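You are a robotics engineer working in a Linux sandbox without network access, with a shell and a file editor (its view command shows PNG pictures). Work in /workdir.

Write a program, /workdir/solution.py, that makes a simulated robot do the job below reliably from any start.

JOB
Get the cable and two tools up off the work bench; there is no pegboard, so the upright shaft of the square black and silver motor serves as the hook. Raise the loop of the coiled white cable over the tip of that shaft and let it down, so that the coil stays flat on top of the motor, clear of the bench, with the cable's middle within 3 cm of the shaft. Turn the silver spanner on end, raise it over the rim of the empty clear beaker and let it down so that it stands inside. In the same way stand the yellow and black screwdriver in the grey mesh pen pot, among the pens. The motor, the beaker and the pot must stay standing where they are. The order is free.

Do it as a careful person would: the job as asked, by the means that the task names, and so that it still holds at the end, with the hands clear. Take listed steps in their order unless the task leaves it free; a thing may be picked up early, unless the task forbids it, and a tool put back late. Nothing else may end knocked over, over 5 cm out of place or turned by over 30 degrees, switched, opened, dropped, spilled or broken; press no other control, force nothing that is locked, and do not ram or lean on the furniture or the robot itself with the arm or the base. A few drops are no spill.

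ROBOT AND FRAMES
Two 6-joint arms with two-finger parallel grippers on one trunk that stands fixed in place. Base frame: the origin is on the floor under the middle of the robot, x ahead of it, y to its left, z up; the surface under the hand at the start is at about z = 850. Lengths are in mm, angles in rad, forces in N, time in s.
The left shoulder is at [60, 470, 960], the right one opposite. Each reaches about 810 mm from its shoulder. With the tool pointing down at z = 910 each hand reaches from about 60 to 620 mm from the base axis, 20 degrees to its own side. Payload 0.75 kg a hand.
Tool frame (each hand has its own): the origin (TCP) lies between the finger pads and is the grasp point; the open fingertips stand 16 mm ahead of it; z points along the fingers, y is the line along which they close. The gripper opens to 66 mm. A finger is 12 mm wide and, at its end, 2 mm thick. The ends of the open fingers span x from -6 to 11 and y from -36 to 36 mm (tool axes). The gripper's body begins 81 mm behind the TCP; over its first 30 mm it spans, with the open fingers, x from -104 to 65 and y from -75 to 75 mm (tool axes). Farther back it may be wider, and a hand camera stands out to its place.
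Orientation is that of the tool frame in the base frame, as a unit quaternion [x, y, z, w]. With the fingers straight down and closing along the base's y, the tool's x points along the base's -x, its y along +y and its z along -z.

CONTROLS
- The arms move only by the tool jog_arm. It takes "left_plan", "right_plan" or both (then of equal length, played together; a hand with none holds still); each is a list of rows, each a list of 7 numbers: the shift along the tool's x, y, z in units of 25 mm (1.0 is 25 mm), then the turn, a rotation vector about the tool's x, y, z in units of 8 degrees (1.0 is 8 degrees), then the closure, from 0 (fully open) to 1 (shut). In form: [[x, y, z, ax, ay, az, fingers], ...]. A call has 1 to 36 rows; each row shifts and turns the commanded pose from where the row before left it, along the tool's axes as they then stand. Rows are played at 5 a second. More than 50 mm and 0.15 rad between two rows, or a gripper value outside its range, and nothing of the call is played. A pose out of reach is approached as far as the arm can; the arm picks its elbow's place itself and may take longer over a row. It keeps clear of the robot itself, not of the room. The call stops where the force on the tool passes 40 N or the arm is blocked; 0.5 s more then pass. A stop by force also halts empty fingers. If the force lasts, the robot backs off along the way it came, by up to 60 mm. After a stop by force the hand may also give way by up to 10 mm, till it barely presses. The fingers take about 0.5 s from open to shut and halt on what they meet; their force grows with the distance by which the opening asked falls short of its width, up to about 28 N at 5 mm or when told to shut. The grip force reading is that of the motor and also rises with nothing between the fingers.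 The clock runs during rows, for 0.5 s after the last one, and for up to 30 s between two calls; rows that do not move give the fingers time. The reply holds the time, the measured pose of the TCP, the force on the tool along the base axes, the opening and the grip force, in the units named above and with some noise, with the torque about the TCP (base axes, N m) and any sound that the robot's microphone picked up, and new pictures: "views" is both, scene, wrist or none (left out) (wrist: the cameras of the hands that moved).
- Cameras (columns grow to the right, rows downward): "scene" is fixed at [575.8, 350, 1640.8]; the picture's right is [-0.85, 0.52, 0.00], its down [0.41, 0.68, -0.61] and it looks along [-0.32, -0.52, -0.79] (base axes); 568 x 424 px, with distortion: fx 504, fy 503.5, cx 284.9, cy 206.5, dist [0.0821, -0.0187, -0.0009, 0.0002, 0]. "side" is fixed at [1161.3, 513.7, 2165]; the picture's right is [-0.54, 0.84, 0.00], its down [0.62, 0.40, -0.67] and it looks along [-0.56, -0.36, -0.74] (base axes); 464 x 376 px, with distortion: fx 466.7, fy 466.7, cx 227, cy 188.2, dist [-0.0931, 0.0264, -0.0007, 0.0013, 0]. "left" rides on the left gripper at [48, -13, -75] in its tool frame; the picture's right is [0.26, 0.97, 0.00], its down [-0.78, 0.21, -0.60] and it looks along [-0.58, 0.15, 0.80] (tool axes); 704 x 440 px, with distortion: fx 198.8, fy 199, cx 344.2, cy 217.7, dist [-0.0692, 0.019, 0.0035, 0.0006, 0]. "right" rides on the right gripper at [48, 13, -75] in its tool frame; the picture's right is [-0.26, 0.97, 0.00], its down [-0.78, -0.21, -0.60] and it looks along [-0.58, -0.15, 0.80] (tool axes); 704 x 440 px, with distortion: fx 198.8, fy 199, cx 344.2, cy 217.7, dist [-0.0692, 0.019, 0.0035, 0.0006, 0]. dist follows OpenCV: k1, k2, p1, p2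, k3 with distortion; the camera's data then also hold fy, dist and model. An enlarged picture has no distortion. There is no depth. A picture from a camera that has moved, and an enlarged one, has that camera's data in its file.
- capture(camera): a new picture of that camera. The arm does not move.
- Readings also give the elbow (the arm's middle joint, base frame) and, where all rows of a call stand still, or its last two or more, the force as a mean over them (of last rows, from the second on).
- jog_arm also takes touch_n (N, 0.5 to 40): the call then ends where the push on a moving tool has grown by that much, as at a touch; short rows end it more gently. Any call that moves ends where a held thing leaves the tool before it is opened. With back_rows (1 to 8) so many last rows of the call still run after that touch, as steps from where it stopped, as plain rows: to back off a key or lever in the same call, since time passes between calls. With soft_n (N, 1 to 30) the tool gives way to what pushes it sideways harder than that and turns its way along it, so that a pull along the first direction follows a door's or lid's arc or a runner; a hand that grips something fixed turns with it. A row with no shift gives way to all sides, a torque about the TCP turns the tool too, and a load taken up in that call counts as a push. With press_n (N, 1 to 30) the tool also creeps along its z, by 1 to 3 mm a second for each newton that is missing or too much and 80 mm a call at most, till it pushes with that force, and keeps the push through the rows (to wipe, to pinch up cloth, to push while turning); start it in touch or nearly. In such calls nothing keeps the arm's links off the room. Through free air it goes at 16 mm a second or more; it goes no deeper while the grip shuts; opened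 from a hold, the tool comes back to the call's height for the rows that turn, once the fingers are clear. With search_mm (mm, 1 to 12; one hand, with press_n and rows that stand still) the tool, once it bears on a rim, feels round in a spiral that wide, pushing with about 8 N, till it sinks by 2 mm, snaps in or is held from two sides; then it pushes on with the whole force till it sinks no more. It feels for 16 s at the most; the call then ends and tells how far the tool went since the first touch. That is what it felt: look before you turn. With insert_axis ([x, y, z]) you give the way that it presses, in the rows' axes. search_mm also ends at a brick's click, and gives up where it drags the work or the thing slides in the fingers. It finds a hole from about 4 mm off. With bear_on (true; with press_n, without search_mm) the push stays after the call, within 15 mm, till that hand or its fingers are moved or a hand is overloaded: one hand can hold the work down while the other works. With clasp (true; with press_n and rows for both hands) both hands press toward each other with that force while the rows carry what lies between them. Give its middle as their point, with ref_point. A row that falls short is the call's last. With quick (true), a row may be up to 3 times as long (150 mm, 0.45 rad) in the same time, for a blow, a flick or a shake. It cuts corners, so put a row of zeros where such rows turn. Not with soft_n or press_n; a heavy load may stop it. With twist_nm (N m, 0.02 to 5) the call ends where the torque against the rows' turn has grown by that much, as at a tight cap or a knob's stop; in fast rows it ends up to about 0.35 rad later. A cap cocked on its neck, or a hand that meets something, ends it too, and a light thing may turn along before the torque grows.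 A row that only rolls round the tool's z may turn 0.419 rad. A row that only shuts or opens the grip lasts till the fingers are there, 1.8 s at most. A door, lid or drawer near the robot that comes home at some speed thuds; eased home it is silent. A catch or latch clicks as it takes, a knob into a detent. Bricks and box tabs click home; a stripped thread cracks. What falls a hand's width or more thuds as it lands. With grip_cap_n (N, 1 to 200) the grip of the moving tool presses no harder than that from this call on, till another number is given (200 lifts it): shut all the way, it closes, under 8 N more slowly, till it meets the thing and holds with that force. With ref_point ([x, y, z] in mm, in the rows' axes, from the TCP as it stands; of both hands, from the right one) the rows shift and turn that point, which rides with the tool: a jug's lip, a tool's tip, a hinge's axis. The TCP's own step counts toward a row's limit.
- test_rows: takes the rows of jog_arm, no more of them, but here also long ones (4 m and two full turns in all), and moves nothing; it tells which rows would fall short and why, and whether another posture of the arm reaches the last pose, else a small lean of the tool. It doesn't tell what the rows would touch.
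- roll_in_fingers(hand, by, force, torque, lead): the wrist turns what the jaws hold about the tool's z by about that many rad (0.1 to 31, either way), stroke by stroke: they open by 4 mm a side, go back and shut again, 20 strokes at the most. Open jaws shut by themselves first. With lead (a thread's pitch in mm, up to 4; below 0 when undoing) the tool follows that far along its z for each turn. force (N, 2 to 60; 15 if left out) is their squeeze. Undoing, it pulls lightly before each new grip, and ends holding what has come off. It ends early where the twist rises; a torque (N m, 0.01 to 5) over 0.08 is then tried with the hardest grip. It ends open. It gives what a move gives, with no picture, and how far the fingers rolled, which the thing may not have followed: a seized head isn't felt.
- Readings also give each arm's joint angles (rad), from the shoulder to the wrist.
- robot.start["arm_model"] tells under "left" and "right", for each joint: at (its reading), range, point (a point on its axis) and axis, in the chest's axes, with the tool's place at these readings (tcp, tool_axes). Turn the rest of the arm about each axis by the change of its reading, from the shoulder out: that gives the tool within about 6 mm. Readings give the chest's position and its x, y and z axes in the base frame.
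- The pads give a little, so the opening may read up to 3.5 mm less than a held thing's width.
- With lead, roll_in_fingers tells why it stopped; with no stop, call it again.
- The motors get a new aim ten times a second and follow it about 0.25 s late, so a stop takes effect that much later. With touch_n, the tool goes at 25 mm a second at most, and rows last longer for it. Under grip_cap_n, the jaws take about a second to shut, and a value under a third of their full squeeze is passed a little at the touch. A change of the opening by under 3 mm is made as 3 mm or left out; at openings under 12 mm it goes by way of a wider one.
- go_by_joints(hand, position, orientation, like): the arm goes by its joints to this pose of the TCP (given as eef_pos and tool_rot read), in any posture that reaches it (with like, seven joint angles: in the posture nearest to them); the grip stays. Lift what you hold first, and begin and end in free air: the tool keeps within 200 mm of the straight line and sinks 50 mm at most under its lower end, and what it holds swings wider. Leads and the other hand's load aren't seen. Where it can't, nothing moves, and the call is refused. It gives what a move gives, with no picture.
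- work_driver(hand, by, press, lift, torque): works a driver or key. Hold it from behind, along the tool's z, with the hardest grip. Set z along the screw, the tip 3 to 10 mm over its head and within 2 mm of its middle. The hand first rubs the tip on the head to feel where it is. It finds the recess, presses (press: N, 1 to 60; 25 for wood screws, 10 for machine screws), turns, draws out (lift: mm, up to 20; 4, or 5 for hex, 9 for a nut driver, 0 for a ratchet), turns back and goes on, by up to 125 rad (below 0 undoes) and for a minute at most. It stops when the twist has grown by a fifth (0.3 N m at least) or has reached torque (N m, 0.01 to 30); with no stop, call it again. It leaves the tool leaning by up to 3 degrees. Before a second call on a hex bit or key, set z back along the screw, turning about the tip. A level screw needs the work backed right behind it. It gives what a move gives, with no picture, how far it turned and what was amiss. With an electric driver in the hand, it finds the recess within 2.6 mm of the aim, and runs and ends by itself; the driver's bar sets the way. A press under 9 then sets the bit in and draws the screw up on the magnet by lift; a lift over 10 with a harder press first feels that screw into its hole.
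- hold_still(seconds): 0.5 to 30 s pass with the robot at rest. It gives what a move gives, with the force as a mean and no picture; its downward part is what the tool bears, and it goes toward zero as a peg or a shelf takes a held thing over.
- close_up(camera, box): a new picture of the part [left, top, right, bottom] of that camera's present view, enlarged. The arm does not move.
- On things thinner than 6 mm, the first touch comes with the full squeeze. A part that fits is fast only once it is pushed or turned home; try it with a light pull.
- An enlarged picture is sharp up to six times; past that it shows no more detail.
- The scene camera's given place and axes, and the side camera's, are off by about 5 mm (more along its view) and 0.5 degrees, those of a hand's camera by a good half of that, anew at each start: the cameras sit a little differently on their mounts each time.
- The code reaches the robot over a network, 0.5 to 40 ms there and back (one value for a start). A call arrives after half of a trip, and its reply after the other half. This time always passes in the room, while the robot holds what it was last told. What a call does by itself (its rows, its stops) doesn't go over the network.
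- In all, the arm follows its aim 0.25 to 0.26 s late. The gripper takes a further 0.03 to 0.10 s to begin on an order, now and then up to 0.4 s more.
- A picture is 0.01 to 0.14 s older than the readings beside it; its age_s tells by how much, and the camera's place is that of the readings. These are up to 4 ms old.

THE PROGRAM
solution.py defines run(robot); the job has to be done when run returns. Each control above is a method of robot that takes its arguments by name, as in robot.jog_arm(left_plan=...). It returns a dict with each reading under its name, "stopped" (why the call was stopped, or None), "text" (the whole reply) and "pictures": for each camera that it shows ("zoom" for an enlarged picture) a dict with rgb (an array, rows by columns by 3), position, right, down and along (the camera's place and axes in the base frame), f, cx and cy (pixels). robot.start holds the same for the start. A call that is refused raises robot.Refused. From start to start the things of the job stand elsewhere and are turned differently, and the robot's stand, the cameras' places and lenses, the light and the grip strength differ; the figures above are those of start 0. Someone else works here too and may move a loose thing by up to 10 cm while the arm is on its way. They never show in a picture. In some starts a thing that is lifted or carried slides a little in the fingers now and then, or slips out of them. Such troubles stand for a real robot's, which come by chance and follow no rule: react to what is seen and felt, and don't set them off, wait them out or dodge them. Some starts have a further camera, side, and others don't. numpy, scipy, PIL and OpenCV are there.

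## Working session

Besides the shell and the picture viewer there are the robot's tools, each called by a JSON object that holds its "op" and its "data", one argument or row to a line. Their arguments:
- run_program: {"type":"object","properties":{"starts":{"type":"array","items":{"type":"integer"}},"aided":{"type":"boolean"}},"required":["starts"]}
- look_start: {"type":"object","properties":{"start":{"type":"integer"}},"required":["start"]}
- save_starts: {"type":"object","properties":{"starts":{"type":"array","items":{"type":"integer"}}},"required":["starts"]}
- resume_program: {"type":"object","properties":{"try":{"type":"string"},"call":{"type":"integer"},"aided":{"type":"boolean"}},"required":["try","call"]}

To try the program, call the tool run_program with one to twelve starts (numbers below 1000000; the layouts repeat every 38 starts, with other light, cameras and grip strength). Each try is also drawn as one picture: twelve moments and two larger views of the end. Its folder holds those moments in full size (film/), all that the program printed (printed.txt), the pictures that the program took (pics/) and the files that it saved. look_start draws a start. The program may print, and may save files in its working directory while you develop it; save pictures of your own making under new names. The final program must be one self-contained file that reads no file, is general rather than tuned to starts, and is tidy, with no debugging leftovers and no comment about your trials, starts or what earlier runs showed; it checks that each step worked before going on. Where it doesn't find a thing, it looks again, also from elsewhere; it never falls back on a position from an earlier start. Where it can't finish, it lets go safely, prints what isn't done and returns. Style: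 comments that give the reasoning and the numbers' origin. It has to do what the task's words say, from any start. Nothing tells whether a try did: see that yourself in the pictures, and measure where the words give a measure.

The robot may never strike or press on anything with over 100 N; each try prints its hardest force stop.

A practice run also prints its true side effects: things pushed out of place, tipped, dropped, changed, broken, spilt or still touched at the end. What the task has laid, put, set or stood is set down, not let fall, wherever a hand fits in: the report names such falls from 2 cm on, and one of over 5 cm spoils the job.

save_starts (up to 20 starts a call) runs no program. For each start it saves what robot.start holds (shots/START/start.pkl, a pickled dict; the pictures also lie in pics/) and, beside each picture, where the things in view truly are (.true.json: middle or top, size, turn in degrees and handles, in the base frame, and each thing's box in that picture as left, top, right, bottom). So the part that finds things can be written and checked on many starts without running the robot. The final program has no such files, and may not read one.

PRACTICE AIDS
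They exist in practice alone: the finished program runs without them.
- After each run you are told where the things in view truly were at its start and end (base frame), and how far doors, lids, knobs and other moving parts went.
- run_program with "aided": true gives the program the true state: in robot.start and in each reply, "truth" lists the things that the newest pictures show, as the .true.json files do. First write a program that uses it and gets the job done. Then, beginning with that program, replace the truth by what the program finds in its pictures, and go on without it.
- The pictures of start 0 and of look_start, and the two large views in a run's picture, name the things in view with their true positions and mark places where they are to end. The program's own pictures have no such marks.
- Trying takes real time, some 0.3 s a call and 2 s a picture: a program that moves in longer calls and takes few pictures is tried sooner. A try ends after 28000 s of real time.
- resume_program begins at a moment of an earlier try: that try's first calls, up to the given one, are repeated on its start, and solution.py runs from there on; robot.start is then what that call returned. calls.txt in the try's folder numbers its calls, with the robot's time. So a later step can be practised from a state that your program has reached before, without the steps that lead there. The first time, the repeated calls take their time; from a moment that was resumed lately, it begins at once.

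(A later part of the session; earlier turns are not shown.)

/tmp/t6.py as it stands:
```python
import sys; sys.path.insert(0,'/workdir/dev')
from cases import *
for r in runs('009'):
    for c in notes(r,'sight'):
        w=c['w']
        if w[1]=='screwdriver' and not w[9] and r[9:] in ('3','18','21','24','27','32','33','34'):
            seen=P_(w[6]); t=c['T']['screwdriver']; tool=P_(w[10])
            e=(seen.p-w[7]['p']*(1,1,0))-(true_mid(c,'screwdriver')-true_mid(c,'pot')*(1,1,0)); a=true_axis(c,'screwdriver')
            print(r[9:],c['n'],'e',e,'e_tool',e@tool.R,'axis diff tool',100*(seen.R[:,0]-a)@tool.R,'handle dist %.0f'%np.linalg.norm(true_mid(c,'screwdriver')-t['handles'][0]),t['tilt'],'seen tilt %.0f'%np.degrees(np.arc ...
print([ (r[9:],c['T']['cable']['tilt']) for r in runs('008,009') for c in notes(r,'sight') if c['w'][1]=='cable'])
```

```bash
cd /workdir/dev; cat src/c_arm.py src/d_plan.py
```

```text
class Setback(Exception):
    pass


OPEN = 66.0
HELD_WIDTH = {"cable": (6, 16), "spanner": (2, 21), "screwdriver": (22, 38)}


class Arm:
    def __init__(self, robot, side):
        self.robot, self.side = robot, side
        sign = 1 if side == "left" else -1
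        start = robot.start
        self.shoulder = np.array(start["chest position"]) + start["arm_model"][side]["point"][1]
        self.parked = Pose(np.array([190.0, 300 * sign, BENCH + 280]), pointing(-0.9 * sign))
        self.offset = np.zeros(3)
        self.closure = 0.0
        self.shapes = {}
        self.read(start)
        self.aim = self.pose

    def read(self, reply):
        self.pose = Pose(reply[self.side + "_eef_pos"] + self.offset,
                         Rotation.from_quat(reply[self.side + "_tool_rot"]).as_matrix())
        self.opening = reply[self.side + "_gripper_width"]

    def correct(self, by):
        by = np.clip(self.offset + by, -60, 60) - self.offset
        self.offset, self.shoulder = self.offset + by, self.shoulder + by
        self.pose, self.aim = self.pose.shifted(by), self.aim.shifted(by)

    def joints(self, pose):
        return inverse(self.shoulder, pose)

    def slack(self, pose):
        return joint_room(self.joints(pose))

    def shape(self, opening):
        key = round(opening / 4)
        if key not in self.shapes:
            blocks = [fill(b) for b in hand_blocks(self.side, 4 * key)]
            self.shapes[key] = np.concatenate(blocks[:4]), np.concatenate(blocks[4:])
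        return self.shapes[key]

    def solids(self):
        elbow = forward(self.shoulder, self.joints(self.pose))[1]
        cube = 35 * np.array(list(itertools.product((-1, 1), repeat=3)))
        links = [np.concatenate([elbow + cube, end + cube]) for end in (self.shoulder, self.pose.apply((0, 0, -HAND)))]
        return [self.pose.apply(fill(block)) for block in hand_blocks(self.side, self.opening)] + links

    def holds(self):
        return self.closure == 1 and self.opening > 1

    def play(self, poses, closures=None, **options):
        rows, last = [], self.aim
        for pose, closure in zip(poses, closures or [self.closure] * len(poses)):
            step = last.inverse() @ pose
            rows.append([*(step.p / 25).tolist(), *(np.degrees(turn_between(np.eye(3), step.R)) / 8).tolist(), closure])
            last = pose
        self.closure = rows[-1][6]
        for first in range(0, len(rows), 36):
            reply = self.robot.jog_arm(**{self.side + "_plan": rows[first:first + 36]}, views="none", **options)
            self.read(reply)
            if reply["stopped"]:
                self.aim = self.pose
                raise Setback(f"the {self.side} arm was {reply['stopped']}")
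        self.aim = Pose(self.pose.p, last.R)

    def glide(self, poses, speed):
        sag = self.aim.R @ self.pose.R.T
        poses = [self.aim] + [Pose(pose.p, sag @ pose.R) for pose in poses]
        cost = np.cumsum([0] + [stride(a, b) for a, b in zip(poses, poses[1:])])
        count = int(1.5 * cost[-1] / speed) + 1
        t = np.arange(1, count + 1) / count
        places = np.interp((3 * t ** 2 - 2 * t ** 3) * cost[-1], cost, np.arange(len(poses)))
        first = np.minimum(places.astype(int), len(poses) - 2)
        self.play([poses[i].toward(poses[i + 1], s - i) for i, s in zip(first, places)])

    def move(self, pose, speed=18.0):
        self.glide([pose], speed)
        self.settle(pose)

    def settle(self, pose):
        for _ in range(3):
            if flat_distance(pose.p, self.pose.p) < 2.5 and abs(pose.p[2] - self.pose.p[2]) < 8:
                break
            self.glide([pose], 18.0)

    def set_fingers(self, opening):
        self.play([self.aim] * 3, [1 - opening / OPEN] * 3)

    def press(self, rows, closure):
        self.play([self.aim] * rows, [closure] * rows, press_n=3, insert_axis=(-UP @ self.aim.R).tolist())

    def shut(self):
        try:
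            self.press(6, 1.0)
        except Setback:
            self.play([self.aim] * 5, [1.0] * 5)

    def lower(self, pose):
        for _ in range(12):
            height = self.pose.p[2]
            rows = int(np.clip((height - pose.p[2]) / 1.5 + 4, 6, 16))
            self.press(rows, self.closure)
            if height - self.pose.p[2] < 0.2 * rows or self.pose.p[2] < pose.p[2] - 25:
                break
            if self.pose.p[2] > pose.p[2] + 20 and flat_distance(self.pose.p, pose.p) > 4:
                self.glide([pose.shifted((self.pose.p - pose.p) * UP)], 18)
        return self.pose.p[2] - pose.p[2]
CLUTTER_TOP = BENCH + 80
ABOVE_ALL = BENCH + 160
SAFE_GAP = 8.0
GOOD_GAP = 30.0
WIDE_GAP = 50.0
GRIP_OPENING = {"cable": 34.0, "spanner": 42.0, "screwdriver": 62.0}
GRIP_SPOTS = {"spanner": {-36: 0, 40: 0.5, -46: 1.5, 52: 2, -22: 2, 24: 2.5}, "screwdriver": {-58: 0, -70: 0.5, -46: 2}}
LET_GO = {"cable": 20.0, "spanner": 40.0, "screwdriver": 56.0}


class Room:
    def __init__(self, things, stood, arms, arm, without=()):
        self.arm, self.things = arm, things
        self.rods = [rod for name, pose in things.items() if name not in without for rod in rods(name, pose)]
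        self.rods += [rod for name in stood for rod in rods("stood tool", things[name])]
        self.rods.append((np.zeros(3), 2000 * UP, 40))
        for other in arms:
            self.rods.append((other.shoulder - 130 * UP, other.shoulder + 40 * UP, 85))
            if other is not arm:
                tool = other.pose
                wrist = tool.apply((0, 0, -HAND))
                elbow = forward(other.shoulder, other.joints(tool))[1]
                self.rods += [(tool.apply((0, 0, 16)), tool.apply((0, 0, -81)), 70),
                              (tool.apply((-15, 0, -75)), tool.apply((-15, 0, -135)), 110),
                              (tool.p, wrist, 50), (wrist, elbow, 50), (elbow, other.shoulder, 50)]
        self.bounds = [(np.minimum(a, b) - r, np.maximum(a, b) + r) for a, b, r in self.rods]
        corners = [pose.p[:2] for pose in things.values()] + [a.shoulder[:2] for a in arms]
        self.sides = ConvexHull(corners + [(-100, 0)]).equations

    def over_clutter(self, points):
        inside = 45 - (points[:, :2] @ self.sides[:, :2].T + self.sides[:, 2]).max(1)
        return np.maximum(np.maximum(inside, points[:, 2] - CLUTTER_TOP), SAFE_GAP).min()

    def limbs(self, tool, opening):
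        fingers, body = (tool.apply(points) for points in self.arm.shape(opening))
        elbow = forward(self.arm.shoulder, self.arm.joints(tool))[1]
        return fingers, body, np.linspace(tool.apply((0, 0, -HAND)), elbow, 8)

    def ball_gap(self, points, radii):
        low, high = points.min(0) - 35 - WIDE_GAP, points.max(0) + 35 + WIDE_GAP
        near = [rod for rod, (a, b) in zip(self.rods, self.bounds) if (a < high).all() and (b > low).all()]
        return min([WIDE_GAP] + [(rod_distance(points, rod) - radii).min() for rod in near])

    def gap(self, tool, opening, load=None):
        fingers, body, forearm = self.limbs(tool, opening)
        gaps = [body[:, 2].min() - BENCH, self.over_clutter(body),
                self.ball_gap(np.concatenate([fingers, body]), 0), self.ball_gap(forearm, 35)]
        if load is not None:
            gaps.append(self.ball_gap(tool.apply(load[:, :3]), load[:, 3]))
        return min(gaps)

    def way(self, goal, opening, load=None, swayed=None):
        arm = self.arm
        swayed = np.array([(0.0, 0, 16, 0)]) if swayed is None else swayed
        least = min(SAFE_GAP, min(self.gap(pose, opening, load) for pose in (arm.pose, goal)) - 3)
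        q0, q1 = arm.joints(arm.pose), arm.joints(goal)
        t = np.linspace(0, 1, int(np.abs(q1 - q0).max() / 0.07) + 8)[1:-1]
        best, limit = None, np.inf
        for arch, wrist_lead in itertools.product((0, 0.1, 0.2, 0.35, 0.5, 0.7), (0, 0.9, -0.9)):
            path = q0 + np.outer(t, q1 - q0)
            path[:, 1] -= arch * np.sin(np.pi * t) ** 0.6
            path[:, 3:] += np.outer(wrist_lead * t * (1 - t), (q1 - q0)[3:])
            poses = [forward(arm.shoulder, q)[0] for q in path] + [goal]
            cost = 0
            for before, pose in zip([arm.pose] + poses, poses):
                gap, balls = self.gap(pose, opening, load), pose.apply(swayed[:, :3])
                risk = (2 * ((WIDE_GAP - min(gap, self.ball_gap(balls, swayed[:, 3]) + 10)) / 20) ** 3
                        + (max(ABOVE_ALL - balls[:, 2].min(), 0) / 40) ** 2)
                cost += np.inf if gap < least else (0.5 + risk) * stride(before, pose)
                if cost >= limit:
                    break
            else:
                best, limit = poses, cost
        if best is None:
            raise Setback("there is no free way for the arm")
        return best

    def clear_share(self, tool, camera, points):
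        fingers, body, forearm = self.limbs(tool, 20)
        solid = np.concatenate([fingers, body, forearm]) - camera
        radii = np.repeat([5, 12, 40], [len(fingers), len(body), len(forearm)])[:, None]
        along = solid @ unit(points - camera).T
        aside = (solid ** 2).sum(1)[:, None] - along ** 2
        hidden = ((aside < radii ** 2) & (along < np.linalg.norm(points - camera, axis=1))).any(0)
        return 1 - hidden.mean()


def raised(arm, pose, most):
    for lift in np.arange(most, 0, -10.0):
        if arm.slack(pose.shifted(lift * UP)) > 0.06:
            return pose.shifted(lift * UP)
    return pose


def lookout(arm, R, spot):
    for height, inward in itertools.product((ABOVE_ALL, ABOVE_ALL - 30, ABOVE_ALL - 60), range(0, 81, 20)):
        back = (height - spot[2]) / -R[2, 2] + 16
        pose = Pose(spot - back * R[:, 2] + inward * unit((arm.shoulder - spot) * (1, 1, 0)), R)
        if arm.slack(pose) > 0.06:
            return pose
    raise Setback("the hand cannot get a view of it")


def shortfall(gap):
    return np.inf if gap < 0 else (max(GOOD_GAP - gap, 0) / 10) ** 2 + max(SAFE_GAP - gap, 0)


def strain(arm, poses):
    slack = min(arm.slack(pose) for pose in poses)
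    return np.inf if slack < 0.08 else 30 * max(0.4 - slack, 0) ** 2


def grasps(name):
    half = GRIP_OPENING[name] / 2 + 2
    tips = np.array([(x, y, 16) for x in (-5, 7) for y in (-half, half)])

    def grasp(spot, heading, lean, flipped, roll=0.0):
        R = turn(roll * level(heading)) @ pointing(heading, lean, flipped)
        depth = (REST[name] + (tips @ R[2]).min() - R[2, 0]) / R[2, 2]
        return Pose(spot - R @ (1, 0, depth), R)

    if name == "cable":
        angles, leans = np.radians(np.arange(60, 301, 20)), np.radians([0, 12, 24, 32, 38])
        for angle, side, lean in itertools.product(angles, (1, -1), leans):
            cost = 2 * lean + 0.8 * (abs(angle - np.pi) - 0.9) ** 2
            yield cost, grasp(RING_R * level(angle), angle + side * np.pi / 2, lean, False)
        return
    rolls = np.radians([0, 10, -10, 18, -18] if name == "screwdriver" else [0])
    leans = np.radians([-20, -10, 0, 10, 20, 30])
    for (spot, cost), roll, lean, flipped in itertools.product(GRIP_SPOTS[name].items(), rolls, leans, (True, False)):
        cost += 4 * abs(lean) + 7 * abs(roll) + 0.7 * (not flipped)
        yield cost, grasp(np.array([spot, 0, 0]), np.pi * (spot > 0), lean, flipped, roll)


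STANCES = {"spanner": [(np.radians(12), -3, -3), (np.radians(18), -4, -4)], "screwdriver": [(np.radians(8), 9, 23)]}
HOVER = {"cable": 48.0, "spanner": 130.0, "screwdriver": 158.0}


@dataclass
class Placing:
    cost: float
    above: Pose
    down: Pose
    home: Pose
    away: Pose


def placings(name, held, target):
    if name == "cable":
        for yaw in np.radians(np.arange(0, 360, 15)):
            flat = rot_z(yaw) @ (np.eye(3) if held.R[2, 2] < 0 else np.diag([1.0, -1, -1]))
            off_finger = unit((flat @ held.R.T @ held.p) * (1, 1, 0))
            ring = Pose(target.p + (MOTOR_H + REST[name]) * UP - 8 * level(yaw) - 2 * off_finger, flat)
            down = ring @ held.inverse()
            yield Placing(0, down.shifted(HOVER[name] * UP), down, down, down.shifted(40 * UP))
        return
    tip, top = held.apply(tool_ends(name, held))
    along = unit(tip - top)
    across = unit(np.cross((0, 0, 1), along))
    in_hand = np.stack([along, across, np.cross(along, across)])
    headings, askews = np.radians(np.arange(0, 360, 15)), np.radians([0, 30, -30] if name == "screwdriver" else [0])
    for heading, askew, (tilt, *feet) in itertools.product(headings, askews, STANCES[name]):
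        toward = heading + askew
        cost = abs(askew) + 5 * (tilt - STANCES[name][0][0])
        if name == "screwdriver":
            cost += (1 + np.cos(3 * (toward - bearing(target.R[:, 0])))) ** 2
        way = -np.cos(tilt) * UP - np.sin(tilt) * level(toward)
        side = unit(np.cross(level(heading), way))
        R = np.stack([way, side, np.cross(way, side)], 1) @ in_hand
        down, home = (Pose(target.p + FLOOR * UP + foot * level(toward) - R @ tip, R) for foot in feet)
        yield Placing(cost, down.shifted(HOVER[name] * UP), down, home, home.shifted(-40 * R[:, 2] + 10 * UP))


def load_balls(name, held):
    balls = carried_balls(name)
    return np.column_stack([held.apply(balls[:, :3]), balls[:, 3]])


def best_placing(room, cameras, name, held, target, start, habit=0.15, limit=np.inf, shun=()):
    arm, options = room.arm, []
    q0 = arm.joints(start)
    for placing in placings(name, held, target):
        q = arm.joints(placing.above)
        if joint_room(q) > 0.08:
            placing.cost += strain(arm, [placing.above, placing.down, placing.home, placing.away]) + habit * np.abs(q - q0)[3:].sum()
            placing.cost += 20 * sum(np.linalg.norm(turn_between(R, placing.above.R)) < 0.45 for R in shun)
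            options.append(placing)
    load = load_balls(name, held)
    mouth = target.apply([(*32 * level(a)[:2], 85) for a in np.arange(8) * np.pi / 4])
    best = None
    for placing in sorted(options, key=lambda option: option.cost):
        if placing.cost >= limit:
            break
        if name == "cable":
            plugs = placing.down.apply(load[-4:, :3])
            under = plugs * (1, 1, 0) + (BENCH + 10) * UP
            crowding = min([np.inf] + [rod_distance(under, rod).min() for other, pose in room.things.items()
                                       if other not in ("cable", "motor") for rod in rods(other, pose)])
            placing.cost += (max(80 - crowding, 0) / 30) ** 2
            gap = min(room.gap(placing.above, LET_GO[name]) + 12, room.over_clutter(plugs) + 8, crowding)
        else:
            gap = min(room.gap(placing.home, LET_GO[name]), room.gap(placing.away, LET_GO[name]) + 8)
        placing.cost += shortfall(gap)
        if placing.cost >= limit:
            continue
        shares = [min(room.clear_share(placing.above, camera, points) for points in (placing.above.apply(load[:, :3]), mouth))
                  for camera in cameras]
        placing.cost += 8 * (1 - max(shares)) ** 2 + 2 * (1 - min(shares)) ** 2
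        if placing.cost < limit:
            best, limit = placing, placing.cost
    return best


def best_grasp(rooms, cameras, name, thing, target, tried, habit=0.0):
    options = []
    for room in rooms:
        for cost, grip in grasps(name):
            tool = thing @ grip
            cost += strain(room.arm, [tool, tool.shifted(60 * UP)])
            cost += sum(side == room.arm.side and np.allclose(grip.R, old.R) for side, old in tried)
            options.append((cost + habit * np.linalg.norm(turn_between(room.arm.pose.R, tool.R)), room, grip))
    best, limit = None, np.inf
    for cost, room, grip in sorted(options, key=lambda option: option[0]):
        if cost >= limit:
            break
        tool = thing @ grip
        cost += shortfall(min(room.gap(tool.shifted(lift * UP), GRIP_OPENING[name]) for lift in (0, 70)))
        placing = cost < limit and best_placing(room, cameras, name, grip.inverse(), target, tool, limit=limit - cost)
        if placing:
            best, limit = (room.arm, grip), cost + placing.cost
    if best is None:
        raise Setback("no hand can take it from where it lies")
    return best
```

```bash
cd /workdir/dev; cat src/e_job.py; cat logger.py 2>/dev/null || cat src/logger.py
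```

```text
SURE = {"motor": 0.6, "cable": 0.62, "pot": 0.42, "screwdriver": 0.72, "spanner": 0.6, "spanner on edge": 0.74, "beaker": 0.47}
EXPECTED = 0.12
SURE_NEAR = {"cable": 0.62, "spanner": 0.33, "spanner on edge": 0.5, "screwdriver": 0.6}
SURE_HAND = 0.3
SURE_HELD = {"cable": 0.45, "spanner": 0.5, "screwdriver": 0.5}
SURE_PLACED = {"cable": 0.45, "spanner": 0.45, "screwdriver": 0.6}
AREA_MIDDLE, AREA_SPANS = np.array([420.0, 0.0, BENCH]), (216, 576)
EASIEST_FIRST = ("motor", "cable", "pot", "screwdriver", "spanner", "beaker")
ORDER = ("cable", "spanner", "screwdriver")
ATTEMPTS = 9


def note(*words):
    pass


def discs(centre, *sizes):
    return np.array([centre + radius * level(a) + height * UP for radius, height in sizes for a in np.arange(12) * np.pi / 6])


class Camera:
    def __init__(self, robot, name):
        self.robot, self.name = robot, name
        self.whole = View(robot.start["pictures"][name])
        self.skews = {}
        self.backdrops = {}

    def skew(self, name=None):
        return self.skews.get(name, np.median(list(self.skews.values()) or [np.zeros(3)], 0))

    def frame(self, points):
        pixels = self.whole.project(points + self.skew())
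        pixels = np.clip(pixels[pixels[:, 0] > -1e4], 0, self.whole.size).astype(int)
        if len(pixels) > 1 and np.ptp(pixels, axis=0).min() > 20:
            return [*pixels.min(0).tolist(), *pixels.max(0).tolist()]

    def picture(self, box=None):
        if box:
            return self.robot.close_up(camera=self.name, box=box)["pictures"]["zoom"]
        return self.robot.capture(camera=self.name)["pictures"][self.name]


@dataclass
class Load:
    name: str
    arm: Arm
    origin: Pose
    offset: np.ndarray
    grip: Pose
    held: Pose
    ray: np.ndarray = None
    returns: int = 0

    @property
    def pose(self):
        return self.arm.pose @ self.held


class Job:
    def __init__(self, robot):
        self.robot = robot
        self.arms = [Arm(robot, side) for side in ("left", "right")]
        self.cameras = [Camera(robot, name) for name in ("scene", "side") if name in robot.start["pictures"]]
        self.eyes = [camera.whole.place for camera in self.cameras]
        self.things = {}
        self.looks = {name: name for pair in TARGET.items() for name in pair}
        self.placed = {}
        self.load = None
        self.tried = {name: [] for name in TARGET}

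    def view(self, camera, picture, target=None, shown=None, erased=()):
        hidden = [solid + camera.skew(target) for arm in self.arms if arm is not shown for solid in arm.solids()]
        return View(picture, hidden, erased)

    def wrist_patch(self, arm, centre, radius):
        picture = self.robot.capture(camera=arm.side)["pictures"][arm.side]
        view = View({**picture, "position": picture["position"] + arm.offset}, arm.solids()[:4])
        return Patch(view, centre, radius)

    def candidates(self, name, look, patches, centre, spans):
        model, sure = MODELS[look], SURE[look]
        known = self.things.get(name) if look == self.looks[name] else None
        guesses = [known] if known else []
        centre = np.array([*centre[:2], BENCH + REST.get(name, 0)])
        for camera, patch in patches.items():
            found = search(patch, model, centre + camera.skew(name), spans)[:2]
            guesses += [pose.shifted(-camera.skew(name)) for score, pose in found if score > sure - 0.05]
        for guess in guesses:
            support, sightings = EXPECTED * (guess is known), {}
            for camera, patch in patches.items():
                window = 8 if guess is known and name in camera.skews else 25 if camera.skews else 45
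                twist = (0, 0, 0.1 if model.period else 0)
                score, pose = fit([patch], model, guess.shifted(camera.skew(name)), (window, window, 0), twist)
                visible = share(patch, model, pose)
                note("locate", name, camera.name, guess is known, score, visible, pose, look)
                support += score - sure * visible
                if score > (max(visible, 0.4) * (sure - EXPECTED) if guess is known else sure):
                    sightings[camera] = pose
            if sightings:
                yield support, look, guess is known, sightings

    def locate(self, name, patches, centre, spans, refine=True):
        looks = [name, "spanner on edge"] if name == "spanner" and self.tried[name] else [name]
        options = [option for look in looks for option in self.candidates(name, look, patches, centre, spans)]
        if not options:
            return False
        _, self.looks[name], unmoved, sightings = max(options, key=lambda option: option[0])
        if refine or not unmoved:
            place = np.mean([pose.p - camera.skew(name) for camera, pose in sightings.items()], 0)
            self.things[name] = Pose(place, next(iter(sightings.values())).R)
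            for camera, pose in sightings.items():
                camera.skews[name] = pose.p - place
        return True

    def survey(self, pictures=None):
        patches = {camera: Patch(self.view(camera, pictures[camera.name] if pictures else camera.picture()),
                                 AREA_MIDDLE + 40 * UP, 700) for camera in self.cameras}
        finished = [*self.placed, *(TARGET[name] for name in self.placed)]
        return [name for name in EASIEST_FIRST if name not in finished
                and (name in self.things and self.locate(name, patches, self.things[name].p, (110, 110))
                     or self.locate(name, patches, AREA_MIDDLE, AREA_SPANS))]

    def hunt(self, name):
        for y in (0, -350, 350):
            spot = AREA_MIDDLE + (0, y, 0)
            views = {camera: self.view(camera, camera.picture(camera.frame(discs(spot, (300, 0))))) for camera in self.cameras}
            if self.locate(name, {camera: Patch(view, spot, 400) for camera, view in views.items()}, spot, (216, 216)):
                return
        for arm, y in itertools.product(self.arms, (60, 330)):
            spot = np.array([400, np.sign(arm.shoulder[1]) * y, BENCH + REST.get(name, 0)])
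            self.travel(arm, lookout(arm, pointing(bearing(spot - arm.shoulder), 0.5), spot))
            if name in self.survey():
                return self.park()
            found = search(self.wrist_patch(arm, spot, 400), MODELS[self.looks[name]], spot, (216, 216))
            self.park()
            if found and found[0][0] > SURE[self.looks[name]]:
                self.things[name] = found[0][1]
                return
        raise Setback(f"the {name} is nowhere to be seen")

    def surroundings(self, name):
        top = HOVER[name] + LENGTH.get(name, MOTOR_H) + 25
        centre = self.things[TARGET[name]].p
        return centre + top / 3 * UP, discs(centre, (150, 0), (160, 95), (110, top))

    def take_backdrops(self, name):
        target, patches = TARGET[name], {}
        centre, points = self.surroundings(name)
        for camera in self.cameras:
            balls = load_balls(name, self.things[name].shifted(camera.skew(name)))
            ghost = [discs(ball[:3], (ball[3] + 12, 0), (ball[3], ball[3])) for ball in balls]
            box = camera.frame(points)
            picture = camera.picture(box)
            camera.backdrops[name] = box, self.view(camera, picture, erased=ghost)
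            patches[camera] = Patch(self.view(camera, picture), centre, 280)
        if not self.locate(target, patches, self.things[target].p, (110, 110)):
            raise Setback(f"a closer look does not show the {target}")

    def room(self, arm, *without):
        stood = [TARGET[name] for name in self.placed if name in LENGTH]
        return Room(self.things, stood, self.arms, arm, without)

    def travel(self, arm, goal):
        opening = max(arm.opening, OPEN * (1 - arm.closure))
        if self.load and self.load.arm is arm:
            name, held = self.load.name, self.load.held
            droops = (0, 0.45, 0.9) if name in LENGTH else (0,)
            swayed = np.concatenate([load_balls(name, pivoted(name, held, droop)) for droop in droops])
            arm.glide(self.room(arm, name).way(goal, opening, load_balls(name, held), swayed), 22)
        else:
            arm.glide(self.room(arm).way(goal, opening), 35)
        arm.settle(goal)

    def rise(self, arm, height):
        if height - arm.pose.p[2] > 15:
            arm.glide([raised(arm, arm.pose, height - arm.pose.p[2])], 18)

    def park(self):
        for arm in self.arms:
            if np.linalg.norm(arm.pose.p - arm.offset - arm.parked.p) > 40:
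                self.rise(arm, ABOVE_ALL)
                self.travel(arm, arm.parked.shifted(arm.offset))
            arm.correct(-arm.offset)

    def aim_by_wrist(self, arm, name):
        model, guess = MODELS[self.looks[name]], self.things[name]
        patch = self.wrist_patch(arm, guess.p, 220)
        score, seen = fit([patch], model, guess, (100, 100, 0), (0, 0, 0.3), doubt=0.1)
        note("hover", name, score, share(patch, model, seen), guess, seen, patch, arm.pose)
        if flat_distance(seen.p, guess.p) > 25 or score < max(share(patch, model, seen), 0.4) * SURE_NEAR[self.looks[name]]:
            return False
        arm.correct(guess.p - seen.p)
        self.things[name] = Pose(guess.p, seen.R)
        return True

    def pick(self, name):
        def choose(arms, habit):
            return best_grasp([self.room(arm, name) for arm in arms], self.eyes, name, self.things[name],
                              self.things[TARGET[name]], self.tried[name], habit)

        arm, grip = choose(self.arms, 0.0)
        arm.closure = 1 - GRIP_OPENING[name] / OPEN
        self.travel(arm, lookout(arm, (self.things[name] @ grip).R, self.things[name].p))

        confirmed = name in self.survey()
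        guess = self.things[name]
        patch = self.wrist_patch(arm, guess.p, 280)
        found = search(patch, MODELS[self.looks[name]], guess.p, (45, 45) if confirmed else (130, 130))
        note("lookout", name, confirmed, guess, found[:3], patch, arm.pose)
        if not found or found[0][0] < SURE_NEAR[self.looks[name]]:
            raise Setback(f"the hand's camera does not find the {name}")
        seen = found[0][1]
        self.things[name] = Pose(guess.p if confirmed else seen.p, seen.R)
        arm, grip = choose([arm], 1.0)
        arm.correct(self.things[name].p - seen.p)
        hover = (self.things[name] @ grip).shifted(50 * UP)
        self.travel(arm, raised(arm, hover, 70))
        arm.move(hover)
        if not self.aim_by_wrist(arm, name):
            raise Setback(f"the {name} is no longer under the hand")

        self.tried[name].append((arm.side, grip))
        for _ in range(3):
            tool = self.things[name] @ grip
            arm.move(tool.shifted(20 * UP))
            short = arm.lower(tool)
            note("down", name, short, tool, arm.pose)
            if short > 14:
                raise Setback(f"the fingers met something above the {name}")
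            arm.correct(-short * UP)
            if not self.aim_by_wrist(arm, name):
                raise Setback(f"the {name} is not between the fingers")
            if flat_distance((self.things[name] @ grip).p, arm.pose.p) < 8:
                break
            self.rise(arm, tool.p[2] + 20)
        held = grip.inverse()
        self.load = load = Load(name, arm, arm.pose, arm.offset, held, held)
        arm.shut()
        note("shut", name, arm.opening, arm.pose)
        if not HELD_WIDTH[name][0] < arm.opening < HELD_WIDTH[name][1]:
            arm.set_fingers(GRIP_OPENING[name])
            raise Setback(f"the fingers did not close on the {name}")
        if name == "screwdriver":
            load.grip = load.held = held @ Pose(-3.5 * UP, rot_y(0.08))
        elif name == "spanner" and arm.opening < 8:
            load.grip = load.held = held @ Pose(8 * UP, turn((np.pi / 2, 0, 0)))

    def changes(self, camera, name, picture, shown=None):
        target = TARGET[name]
        patch = Patch(self.view(camera, picture, target, shown), self.surroundings(name)[0], 280, camera.backdrops[name][1])
        patch.place = patch.place - camera.skew(target)
        return patch

    def sight(self, load, resting):
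        name, arm, target, model = load.name, load.arm, TARGET[load.name], RAISED[load.name]
        pictures = {camera: camera.picture(camera.backdrops[name][0]) for camera in self.cameras}
        cameras = [camera for camera in self.cameras if target in camera.skews]
        if name in LENGTH and not resting:
            patches = [self.changes(camera, name, pictures[camera], arm) for camera in cameras]
            patches = [patch for patch in patches if patch.share(arm.pose.apply(arm.shape(arm.opening)[0])) > 0.5]
            if not patches:
                return False
            score, astray = find_hand(patches, arm.pose.p, arm.solids(), 16 * (len(patches) > 1))
            note("hand", name, score, astray, len(patches), patches, resting, arm.pose)
            if score < SURE_HAND:
                return False
            arm.correct(astray)
        plain = {camera: Patch(self.view(camera, picture), self.surroundings(name)[0], 280) for camera, picture in pictures.items()}
        if not self.locate(target, plain, self.things[target].p, (110, 110), False):
            return False
        patches = [self.changes(camera, name, pictures[camera]) for camera in cameras]
        patches = [patch for patch in patches if share(patch, model, load.pose) > 0.4]
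        if not patches:
            return False
        if name in LENGTH:
            score, seen = find_held(patches, name, arm.pose, load.held if resting else load.grip, resting)
        else:
            score, seen = fit(patches, model, load.pose, (32, 32, 20 * (len(patches) > 1 and not resting)), (0.18, 0.18, 0.3), 4.0)
        visible = sum(share(patch, model, seen) for patch in patches)
        note("sight", name, score, visible, len(patches), load.pose, seen, self.things[target], patches, resting, arm.pose)
        if score < SURE_HELD[name] * max(visible, 0.4):
            return False
        if name == "cable":
            arm.correct(((seen @ load.held.inverse()).p - arm.pose.p) * (1, 1, 0))
        elif resting and seen.R[:, 0] @ load.pose.R[:, 0] > np.cos(0.2):
            return True
        load.held = arm.pose.inverse() @ seen
        ray = UP if len(patches) > 1 else patches[0].place - seen.p
        load.ray = ray / ray[2]
        return True

    def well_placed(self, load):
        target = self.things[TARGET[load.name]].p
        if load.name == "cable":
            return flat_distance(load.pose.p, target) < 18 and flat_distance(load.pose.apply((RING_TO_MIDDLE, 0, 0)), target) < 22
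        return flat_distance(load.pose.apply(tool_ends(load.name, load.held)[0]), target) < 28

    def place(self, load):
        name, arm = load.name, load.arm
        shun, aimed = [], False
        self.rise(arm, arm.pose.p[2] + 130)
        arm.correct(-arm.offset)
        for _ in range(10):
            if not arm.holds():
                raise Setback("it slipped out of the fingers")
            placing = best_placing(self.room(arm, name), self.eyes, name, load.held, self.things[TARGET[name]], arm.pose,
                                   habit=3.0 if aimed else 0.15, shun=shun)
            if placing is None:
                raise Setback("the hand cannot bring it there")
            near = (flat_distance(arm.pose.p, placing.above.p) < 15
                    and np.linalg.norm(turn_between(arm.pose.R, placing.above.R)) < 0.14)
            self.travel(arm, placing.above)
            if not (aimed and near):
                aimed = self.sight(load, False)
                if not aimed:
                    shun.append(placing.above.R)
                continue
            short = arm.lower(placing.down)
            note("lowered", name, short, placing.down, arm.pose)
            if -30 < short < (16 if name == "cable" else 30):
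                arm.correct(-short * load.ray)
                self.sight(load, True)
                if arm.holds() and self.well_placed(load):
                    return self.let_go(load, placing)
            elif name in LENGTH and abs(RIM_H - FLOOR - short) < 25:
                arm.correct((RIM_H - FLOOR - short) * load.ray)
            self.rise(arm, placing.above.p[2])
            aimed = False
        raise Setback("it could not be brought into place")

    def let_go(self, load, placing):
        arm = load.arm
        if load.name == "screwdriver":
            rim = self.things["pot"].p + 36 * unit(placing.home.p - placing.down.p)
            home = arm.pose.shifted((rim - load.pose.apply((9, 0, 0))) * (1, 1, 0))
            arm.move(home.shifted(12 * UP), 8)
            arm.lower(home)
            note("leant", load.name, home, arm.pose)
        self.things[load.name] = load.pose
        self.placed[load.name] = load.held
        arm.set_fingers(LET_GO[load.name])
        arm.glide([arm.pose.shifted(placing.away.p - placing.home.p)], 10)
        self.rise(arm, arm.pose.p[2] + 90)

    def put_back(self, load):
        arm, name = load.arm, load.name
        if not arm.holds():
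            if flat_distance(load.pose.p, self.things[TARGET[name]].p) < 50 and load.pose.p[2] > BENCH + 50:
                self.placed.setdefault(name, load.held)
            return
        load.returns += 1
        if load.returns <= 3:
            if flat_distance(arm.pose.p, load.origin.p) > 40 or np.linalg.norm(turn_between(arm.pose.R, load.origin.R)) > 0.3:
                self.rise(arm, BENCH + 80 + HOVER[name] * (1 + (name != "cable")))
                self.travel(arm, raised(arm, load.origin, 130))
            arm.correct(load.offset - arm.offset)
            arm.move(load.origin.shifted(40 * UP))
            arm.lower(load.origin)
        elif load.returns == 4:
            arm.lower(arm.pose.shifted((load.origin.p - arm.pose.p) * UP))
        arm.set_fingers(GRIP_OPENING[name])

    def in_place(self, name):
        target = TARGET[name]
        foot = self.things[target].p
        for camera in self.cameras:
            patch = self.changes(camera, name, camera.picture(camera.backdrops[name][0]))
            if name == "cable":
                score, pose = search(patch, RAISED[name], foot + (MOTOR_H + REST[name]) * UP, (24, 24))[0]
                good = flat_distance(pose.apply((RING_TO_MIDDLE, 0, 0)), foot) < 30
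            else:
                score, pose = find_stood(patch, name, long_end(name, self.placed[name]), foot + FLOOR * UP)
                good = True
            note("in place", name, camera.name, score, good, pose, foot, patch, self.placed[name])
            if good and score > SURE_PLACED[name]:
                return True
        return False

    def attempt(self, name):
        seen = self.survey()
        for wanted in (name, TARGET[name]):
            if wanted not in seen:
                self.hunt(wanted)
        self.take_backdrops(name)
        self.pick(name)
        self.place(self.load)

    def do(self):
        self.survey(self.robot.start["pictures"])
        attempts = dict.fromkeys(ORDER, 0)
        for _ in range(2 * len(ORDER) * ATTEMPTS):
            try:
                if self.load:
                    self.put_back(self.load)
                    self.load = None
                self.park()
                self.placed = {name: held for name, held in self.placed.items() if self.in_place(name)}
                left = [name for name in ORDER if name not in self.placed and attempts[name] < ATTEMPTS]
                if not left:
                    break
                name = min(left, key=lambda name: attempts[name] // 3)
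                attempts[name] += 1
                self.attempt(name)
            except (Setback, self.robot.Refused) as trouble:
                print(f"Setback: {trouble}.")
        for name, target in TARGET.items():
            print(f"The {name} is in its place at the {target}." if name in self.placed else f"Not done: the {name} is not at the {target}.")


def run(robot):
    Job(robot).do()


import pickle as _pickle, time as _time, traceback as _tb
_SCENE_ONLY=False
_LOG=[]
_Patch=Patch
class Patch(_Patch):
    def __init__(s,view,centre,radius,earlier=None):
        _Patch.__init__(s,view,centre,radius,earlier); s.src=(view,centre.copy(),radius,earlier)
def _view(v):
    if v is None: return None
    if not hasattr(v,'packed'): v.packed=dict(vars(v),rgb=cv2.imencode('.png',v.rgb)[1],clear=cv2.imencode('.png',v.clear)[1])
    return v.packed
def _plain(w):
    if isinstance(w,Patch): return dict(view=_view(w.src[0]),centre=w.src[1],radius=w.src[2],earlier=_view(w.src[3]),place=w.place.copy())
    if isinstance(w,Pose): return dict(p=w.p.copy(),R=w.R.copy())
    if isinstance(w,(list,tuple)): return [_plain(x) for x in w]
    return w
def note(*words): _LOG.append(dict(name='note',words=_plain(words)))
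class _Logged:
    def __init__(s,robot):
        s.r=robot; s.n=0; s.start=dict(robot.start); s.Refused=robot.Refused
        s.keep('start',{},robot.start)
        if _SCENE_ONLY: s.start['pictures']={k:v for k,v in s.start['pictures'].items() if k!='side'}
        s.start.pop('truth',None)
    def keep(s,name,kw,R):
        d={k:v for k,v in R.items() if k not in('pictures',)}
        d['pictures']={c:{k:(v if k!='rgb' else cv2.imencode('.png',v)[1]) for k,v in p.items()} for c,p in R['pictures'].items()}
        _LOG.append(dict(n=s.n,name=name,kw=kw,R=d,wall=_time.time()))
    def __getattr__(s,name):
        def f(**kw):
            R=getattr(s.r,name)(**kw); s.n+=1; s.keep(name,kw,R); return R
        return f
_print=print
def print(*a): note('print',*a); _print(*a)
def run(robot):
    try: Job(_Logged(robot)).do()
    except Exception: print(_tb.format_exc())
    finally: _pickle.dump(_LOG,open('log.pkl','wb'))
```

```bash
cd /workdir/dev; cat plantest.py; cat /tmp/pt.py; cat t6.py; cat rel2.py; cat lg.py; cat util.py | head -80; ls ../ ../runs 2>/dev/null | head -60
```

```text
import os; os.environ['OPENBLAS_NUM_THREADS']='1'
import time,sys,types,multiprocessing as mp
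from util import *
from mod import *
build('a_geom','b_see','c_arm','d_plan','e_job'); from m import *
def lying(x,y,z,yaw): return Pose(np.array([x,y,z],float),rot_z(yaw))
def things_of(T):
    th={}
    def P(n,z,off=0,dy=0):
        t=T[n]; y=np.radians(t['yaw']); return lying(t['centre'][0]+off*np.cos(y),t['centre'][1]+off*np.sin(y),z,y+dy)
    th['cable']=P('coiled cable',856,-21.5); th['motor']=P('servo motor',850); th['spanner']=P('spanner',854,0,np.pi); th['screwdriver']=P('cross screwdriver',865)
    if 'lab beaker' in T: th['beaker']=P('lab beaker',850,2)
    th['pot']=P('pen pot',850); pen=np.array(list(T['pens'])[0]); th['pot'].R=rot_z(bearing(pen-th['pot'].p))
    return th
View.share=lambda self,points:(cv2.remap(self.clear,self.project(points).astype(np.float32)[None],None,cv2.INTER_NEAREST)>0).mean()
ORD=[{'c':'cable','p':'spanner','s':'screwdriver'}[c] for c in sys.argv[3]]
def one(a):
    s,ncam=a
    S=load(s); J=Job(types.SimpleNamespace(start=S)); J.things=th=things_of(truth(s)); J.cameras=J.cameras[:ncam]
    eyes=[c.whole.place for c in J.cameras]; out=[]
    for a in J.arms:
        try: J.room(a).way(a.parked,OPEN)
        except Setback as e: out.append('PARK '+a.side)
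        a.pose=a.aim=a.parked
    vis=[]
    for c in J.cameras:
        V=View(S['pictures'][c.name],[x for a in J.arms for x in a.solids()])
        vis+=['%s/%s %.1f'%(n,c.name,V.share(p.apply(MODELS[n].outline))) for n,p in th.items() if V.share(p.apply(MODELS[n].outline))<.9]
    for n in ORD:
        if TARGET[n] not in th: continue
        t0=time.time(); st='grasp'
        try:
            arm,grip=best_grasp([J.room(a,n) for a in J.arms],eyes,n,th[n],th[TARGET[n]],[]); t1=time.time()-t0
            tool=th[n]@grip; held=grip.inverse(); room=J.room(arm,n); st='lookout'
            lk=lookout(arm,tool.R,th[n].p); st='way0'; J.room(arm).way(lk,GRIP_OPENING[n]); arm.pose=lk
            st='way1'; J.room(arm).way(raised(arm,tool.shifted(50*UP),70),GRIP_OPENING[n])
            arm.pose=top=raised(arm,tool,130); st='placing'
            pl=best_placing(room,eyes,n,held,th[TARGET[n]],arm.pose); st='way2'
            load_=load_balls(n,held); w=room.way(pl.above,20,load_,np.concatenate([load_balls(n,pivoted(n,held,d)) for d in ((0,.45,.9) if n in LENGTH else (0,))])); g=min(room.gap(p,20,load_) for p in w)
            tg=th[TARGET[n]]; sh=[]
            for pose in (pl.above,pl.home):
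                arm.pose=pose; q=[]
                for c in J.cameras:
                    V=View(S['pictures'][c.name],[x for a in J.arms for x in a.solids()])
                    q.append((V.share((pose@held).apply(MODELS[n].outline)),V.share(tg.apply(MODELS[TARGET[n]].outline))))
                sh.append('%d,%d'%tuple(9.9*np.array(max(q,key=min))))
            out.append('%s %s c%4.1f g%2d/%2d/%2d s%.2f'%(n[:2],arm.side[0],pl.cost,room.gap(tool,GRIP_OPENING[n]),g,room.gap(pl.home,LET_GO[n]),min(arm.slack(p) for p in (tool,pl.above,pl.home))))
            th[n]=pl.home@held; J.placed[n]=held; arm.pose=raised(arm,pl.away,90); st='park'; J.room(arm).way(arm.parked,LET_GO[n])
        except Setback as e: out.append('%s FAIL %s %s'%(n,st,e))
        for a in J.arms: a.pose=a.parked
    return '%2d '%s+' | '.join(out)+' '+' '.join(vis)
if __name__=='__main__':
    with mp.Pool(2) as p:
        for r in p.imap(one,[(s,int(sys.argv[1])) for s in eval(sys.argv[2])]): print(r,flush=True)
import re,sys,numpy as np
for f in sys.argv[1:]:
    t=open(f).read(); print(f,[l[:3]+x for l in t.split('\n') for x in re.findall(r'\w+ FAIL \w+|PARK \w+',l)])
    for n in('ca','sp','sc'):
        A=np.array([[float(v) for v in m] for m in re.findall(n+r' \w c *([\d.]+) g *(-?\d+)/ *(-?\d+)/ *(-?\d+) s([\d.]+)',t)])
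        print('  ',n,'cost mean %.1f max %.1f'%(A[:,0].mean(),A[:,0].max()),'pick gap',np.sort(A[:,1])[:8],'way',np.sort(A[:,2])[:3],'down',np.sort(A[:,3])[:8],'slack',np.sort(A[:,4])[:4])
import sys; sys.argv=['','2','0','cps']
from plantest import *
np.set_printoptions(suppress=True,precision=1,linewidth=200)
S=load(32); J=Job(types.SimpleNamespace(start=S)); th=J.things=things_of(truth(32))
for a in J.arms: a.pose=a.parked
th['spanner']=lying(303,-218,854,np.radians(-80)); th['beaker']=lying(381,-272,850,0); th['cable']=lying(400,-116,926,np.radians(-110)); J.placed['cable']=None
arm=J.arms[1]; room=J.room(arm,'spanner')
for cost,grip in grasps('spanner'):
    tool=th['spanner']@grip; f,b,fo=room.limbs(tool,42)
    pl=best_placing(room,J.eyes,'spanner',grip.inverse(),th['beaker'],tool)
    print('%.1f'%cost,grip.p,grip.R[:,0],'slack %.2f'%min(arm.slack(tool),arm.slack(tool.shifted(60*UP))),'gap %.0f f%.0f b%.0f clut%.0f'%(room.gap(tool,42),room.ball_gap(f,0),room.ball_gap(b,0),room.over_clutter(b)),pl and '%.1f'%pl.cost)
from lg import *
import glob
unit=lambda v:v/np.linalg.norm(v)
for f in sorted(x for p in sys.argv[1].split(',') for x in glob.glob(f'/workdir/runs/{p}*/log.pkl')):
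    L=pickle.load(open(f,'rb')); T={}; out=None; pens={}
    def st():
        a=T['screwdriver']; c=np.array(a['centre'])-np.array(T['pot']['centre'])*(1,1,0)-(0,0,850); x=unit(np.array(a['centre'])-a['handles'][0])
        z=unit(-ax+(ax@x)*x); t=np.radians(a['tilt']); zh=unit(z*(1,1,0)); z2=zh*np.sin(t)+np.array([0,0,np.cos(t)])
        if a['tilt']>70: x=unit(x-(x@z2)*z2); z=z2
        c=c-3.5*z; x=unit(x-.078*z); tip=c+102*x; rim=c+x*(97-c[2])/x[2]; lean=(rim-tip)[:2]; ang=lambda v:np.degrees(np.arctan2(v[1],v[0]))
        return 'tip r%2.0f z%2.0f rim r%2.0f lean %2.0f dir %4.0f'%(np.hypot(*tip[:2]),tip[2],np.hypot(*rim[:2]),np.degrees(np.arccos(-x[2])),(ang(lean)-ang(rim)+180)%360-180)
    prev=None
    for e in L:
        if e['name']=='note' and e['words'][0]=='lowered' and e['words'][1]=='screwdriver': ax=e['words'][3]['R'][:,2]; out=[]
        if out==[] and e['name']=='jog_arm' and list(e['kw'].values())[0][-1][6]<1: out=[st()]
        for t in e.get('R',{}).get('truth',[]):
            if t['name'] in NAMES and 'centre' in t: T[NAMES[t['name']]]=t
    if out: print('%-12s'%f.split('/')[-2],out[0],' -> ',st())
import pickle, numpy as np, cv2, sys
from util import *
from mod import NAMES
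np.set_printoptions(suppress=True,precision=1,linewidth=220)
def loadlog(run):
    L=pickle.load(open(f'/workdir/runs/{run}/log.pkl','rb'))
    for e in L:
        if 'R' not in e: continue
        for c,p in e['R']['pictures'].items():
            p['rgb']=cv2.imdecode(p['rgb'],cv2.IMREAD_COLOR)
            for k in('position','right','down','along'): p[k]=np.array(p[k],float)
    return L
def fm(w):
    if isinstance(w,dict) and 'view' in w: return 'P'
    if isinstance(w,dict):
        R=w['R']; x=R[:,0]
        return '<%s az%d el%d>'%(' '.join('%.0f'%v for v in w['p']),np.degrees(np.arctan2(x[1],x[0])),np.degrees(np.arcsin(np.clip(x[2],-1,1))))
    if isinstance(w,list): return '['+' '.join(fm(x) for x in w)+']'
    if isinstance(w,(float,np.floating)): return '%.2f'%w
    return str(w)
def dump(run,a=0,b=10**6,locate=False,calls=True):
    n=0; T={}
    for e in loadlog(run):
        n=e.get('n',n)
        if 'R' in e:
            for t in e['R'].get('truth',[]):
                if t['name'] in NAMES and 'centre' in t: T[NAMES[t['name']]]=t
        if not a<=n<=b: continue
        if e['name']=='note':
            w=e['words']
            if w[0]=='locate' and not locate: continue
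            t=T.get(w[1]) if isinstance(w[1],str) else None
            print('     #',' '.join(fm(x) for x in w),'' if t is None else ' TRUE %s %d'%(np.array(t['centre']).round().astype(int),t['yaw']))
        elif not calls: continue
        elif e['name']=='jog_arm':
            s='left' if 'left_plan' in e['kw'] else 'right'; P=np.array(e['kw'][s+'_plan']); R=e['R']
            print(n,'t%.0f'%R['time'],s[0],len(P),'P' if 'press_n' in e['kw'] else '','d%.0f'%np.linalg.norm(P[:,:3].sum(0)*25),'c%.2f'%P[-1,6],np.array(R[s+'_eef_pos']),'w',R[s+'_gripper_width'],'F',np.array(R[s+'_contact_force']),(R['stopped'] or '')[:70])
        else: print(n,e['name'],*e['kw'].values())
if __name__=='__main__':
    a=sys.argv[2:]; dump(sys.argv[1],*map(int,a[:2]),locate='l' in a,calls='q' not in a)
import pickle, json, numpy as np, cv2, glob, os
def load(s): return pickle.load(open(f'/workdir/shots/{s}/start.pkl','rb'))
def truth(s):
    T={}
    for f in sorted(glob.glob(f'/workdir/shots/{s}/pics/*.true.json')):
        for t in json.load(open(f))['things']:
            n=t['name']
            if 'top' in t: n+=' top'
            if n=='ballpoint pen':
                T.setdefault('pens',{})[tuple(t['centre'])]=t
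            else: T[n]=t
    return T
def montage(ims,cols,path=None,labels=None):
    h=max(i.shape[0] for i in ims); w=max(i.shape[1] for i in ims)
    rows=(len(ims)+cols-1)//cols
    M=np.zeros((rows*h,cols*w,3),np.uint8)
    for k,i in enumerate(ims):
        if i.ndim==2: i=np.dstack([i]*3)
        i=np.ascontiguousarray(i).copy()
        if labels is not None: cv2.putText(i,str(labels[k]),(3,14),cv2.FONT_HERSHEY_SIMPLEX,0.5,(0,255,0),1)
        M[k//cols*h:k//cols*h+i.shape[0],k%cols*w:k%cols*w+i.shape[1]]=i
    if path: cv2.imwrite(path,M[:,:,::-1])
    return M
from scipy.spatial.transform import Rotation as Rot
def proj(c,P):
    d=np.asarray(P,float)-c['position']; z=d@c['along']; x=d@c['right']/z; y=d@c['down']/z
    if 'dist' in c:
        k1,k2,p1,p2,k3=c['dist']; r2=x*x+y*y; g=1+k1*r2+k2*r2*r2+k3*r2**3
        x,y=x*g+2*p1*x*y+p2*(r2+2*x*x), y*g+p1*(r2+2*y*y)+2*p2*x*y
    return np.stack([c['cx']+c['f']*x,c['cy']+c.get('fy',c['f'])*y],-1)
def corners(t):
    s=np.array(t['size'])/2; R=Rot.from_euler('z',t['yaw'],degrees=True)
    return R.apply([[a*s[0],b*s[1],c*s[2]] for a in (-1,1) for b in (-1,1) for c in (-1,1)])+t['centre']
../:
__pycache__
dev
pics
runs
shots
solution.py
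start0
tmp

../runs:
003_start0
004_start3
004_start5
005_start14
005_start7
006_start1
006_start2
008_start1
008_start12
008_start4
008_start6
009_start14
009_start18
009_start2
009_start21
009_start24
009_start25
009_start27
009_start3
009_start32
009_start33
009_start34
009_start9
010_start2
011_start10
011_start12
011_start14
011_start2
011_start22
011_start26
011_start31
011_start32
011_start34
011_start36
011_start4
011_start5
012_start10
012_start12
012_start22
012_start26
012_start31
012_start34
012_start4
012_start5
```

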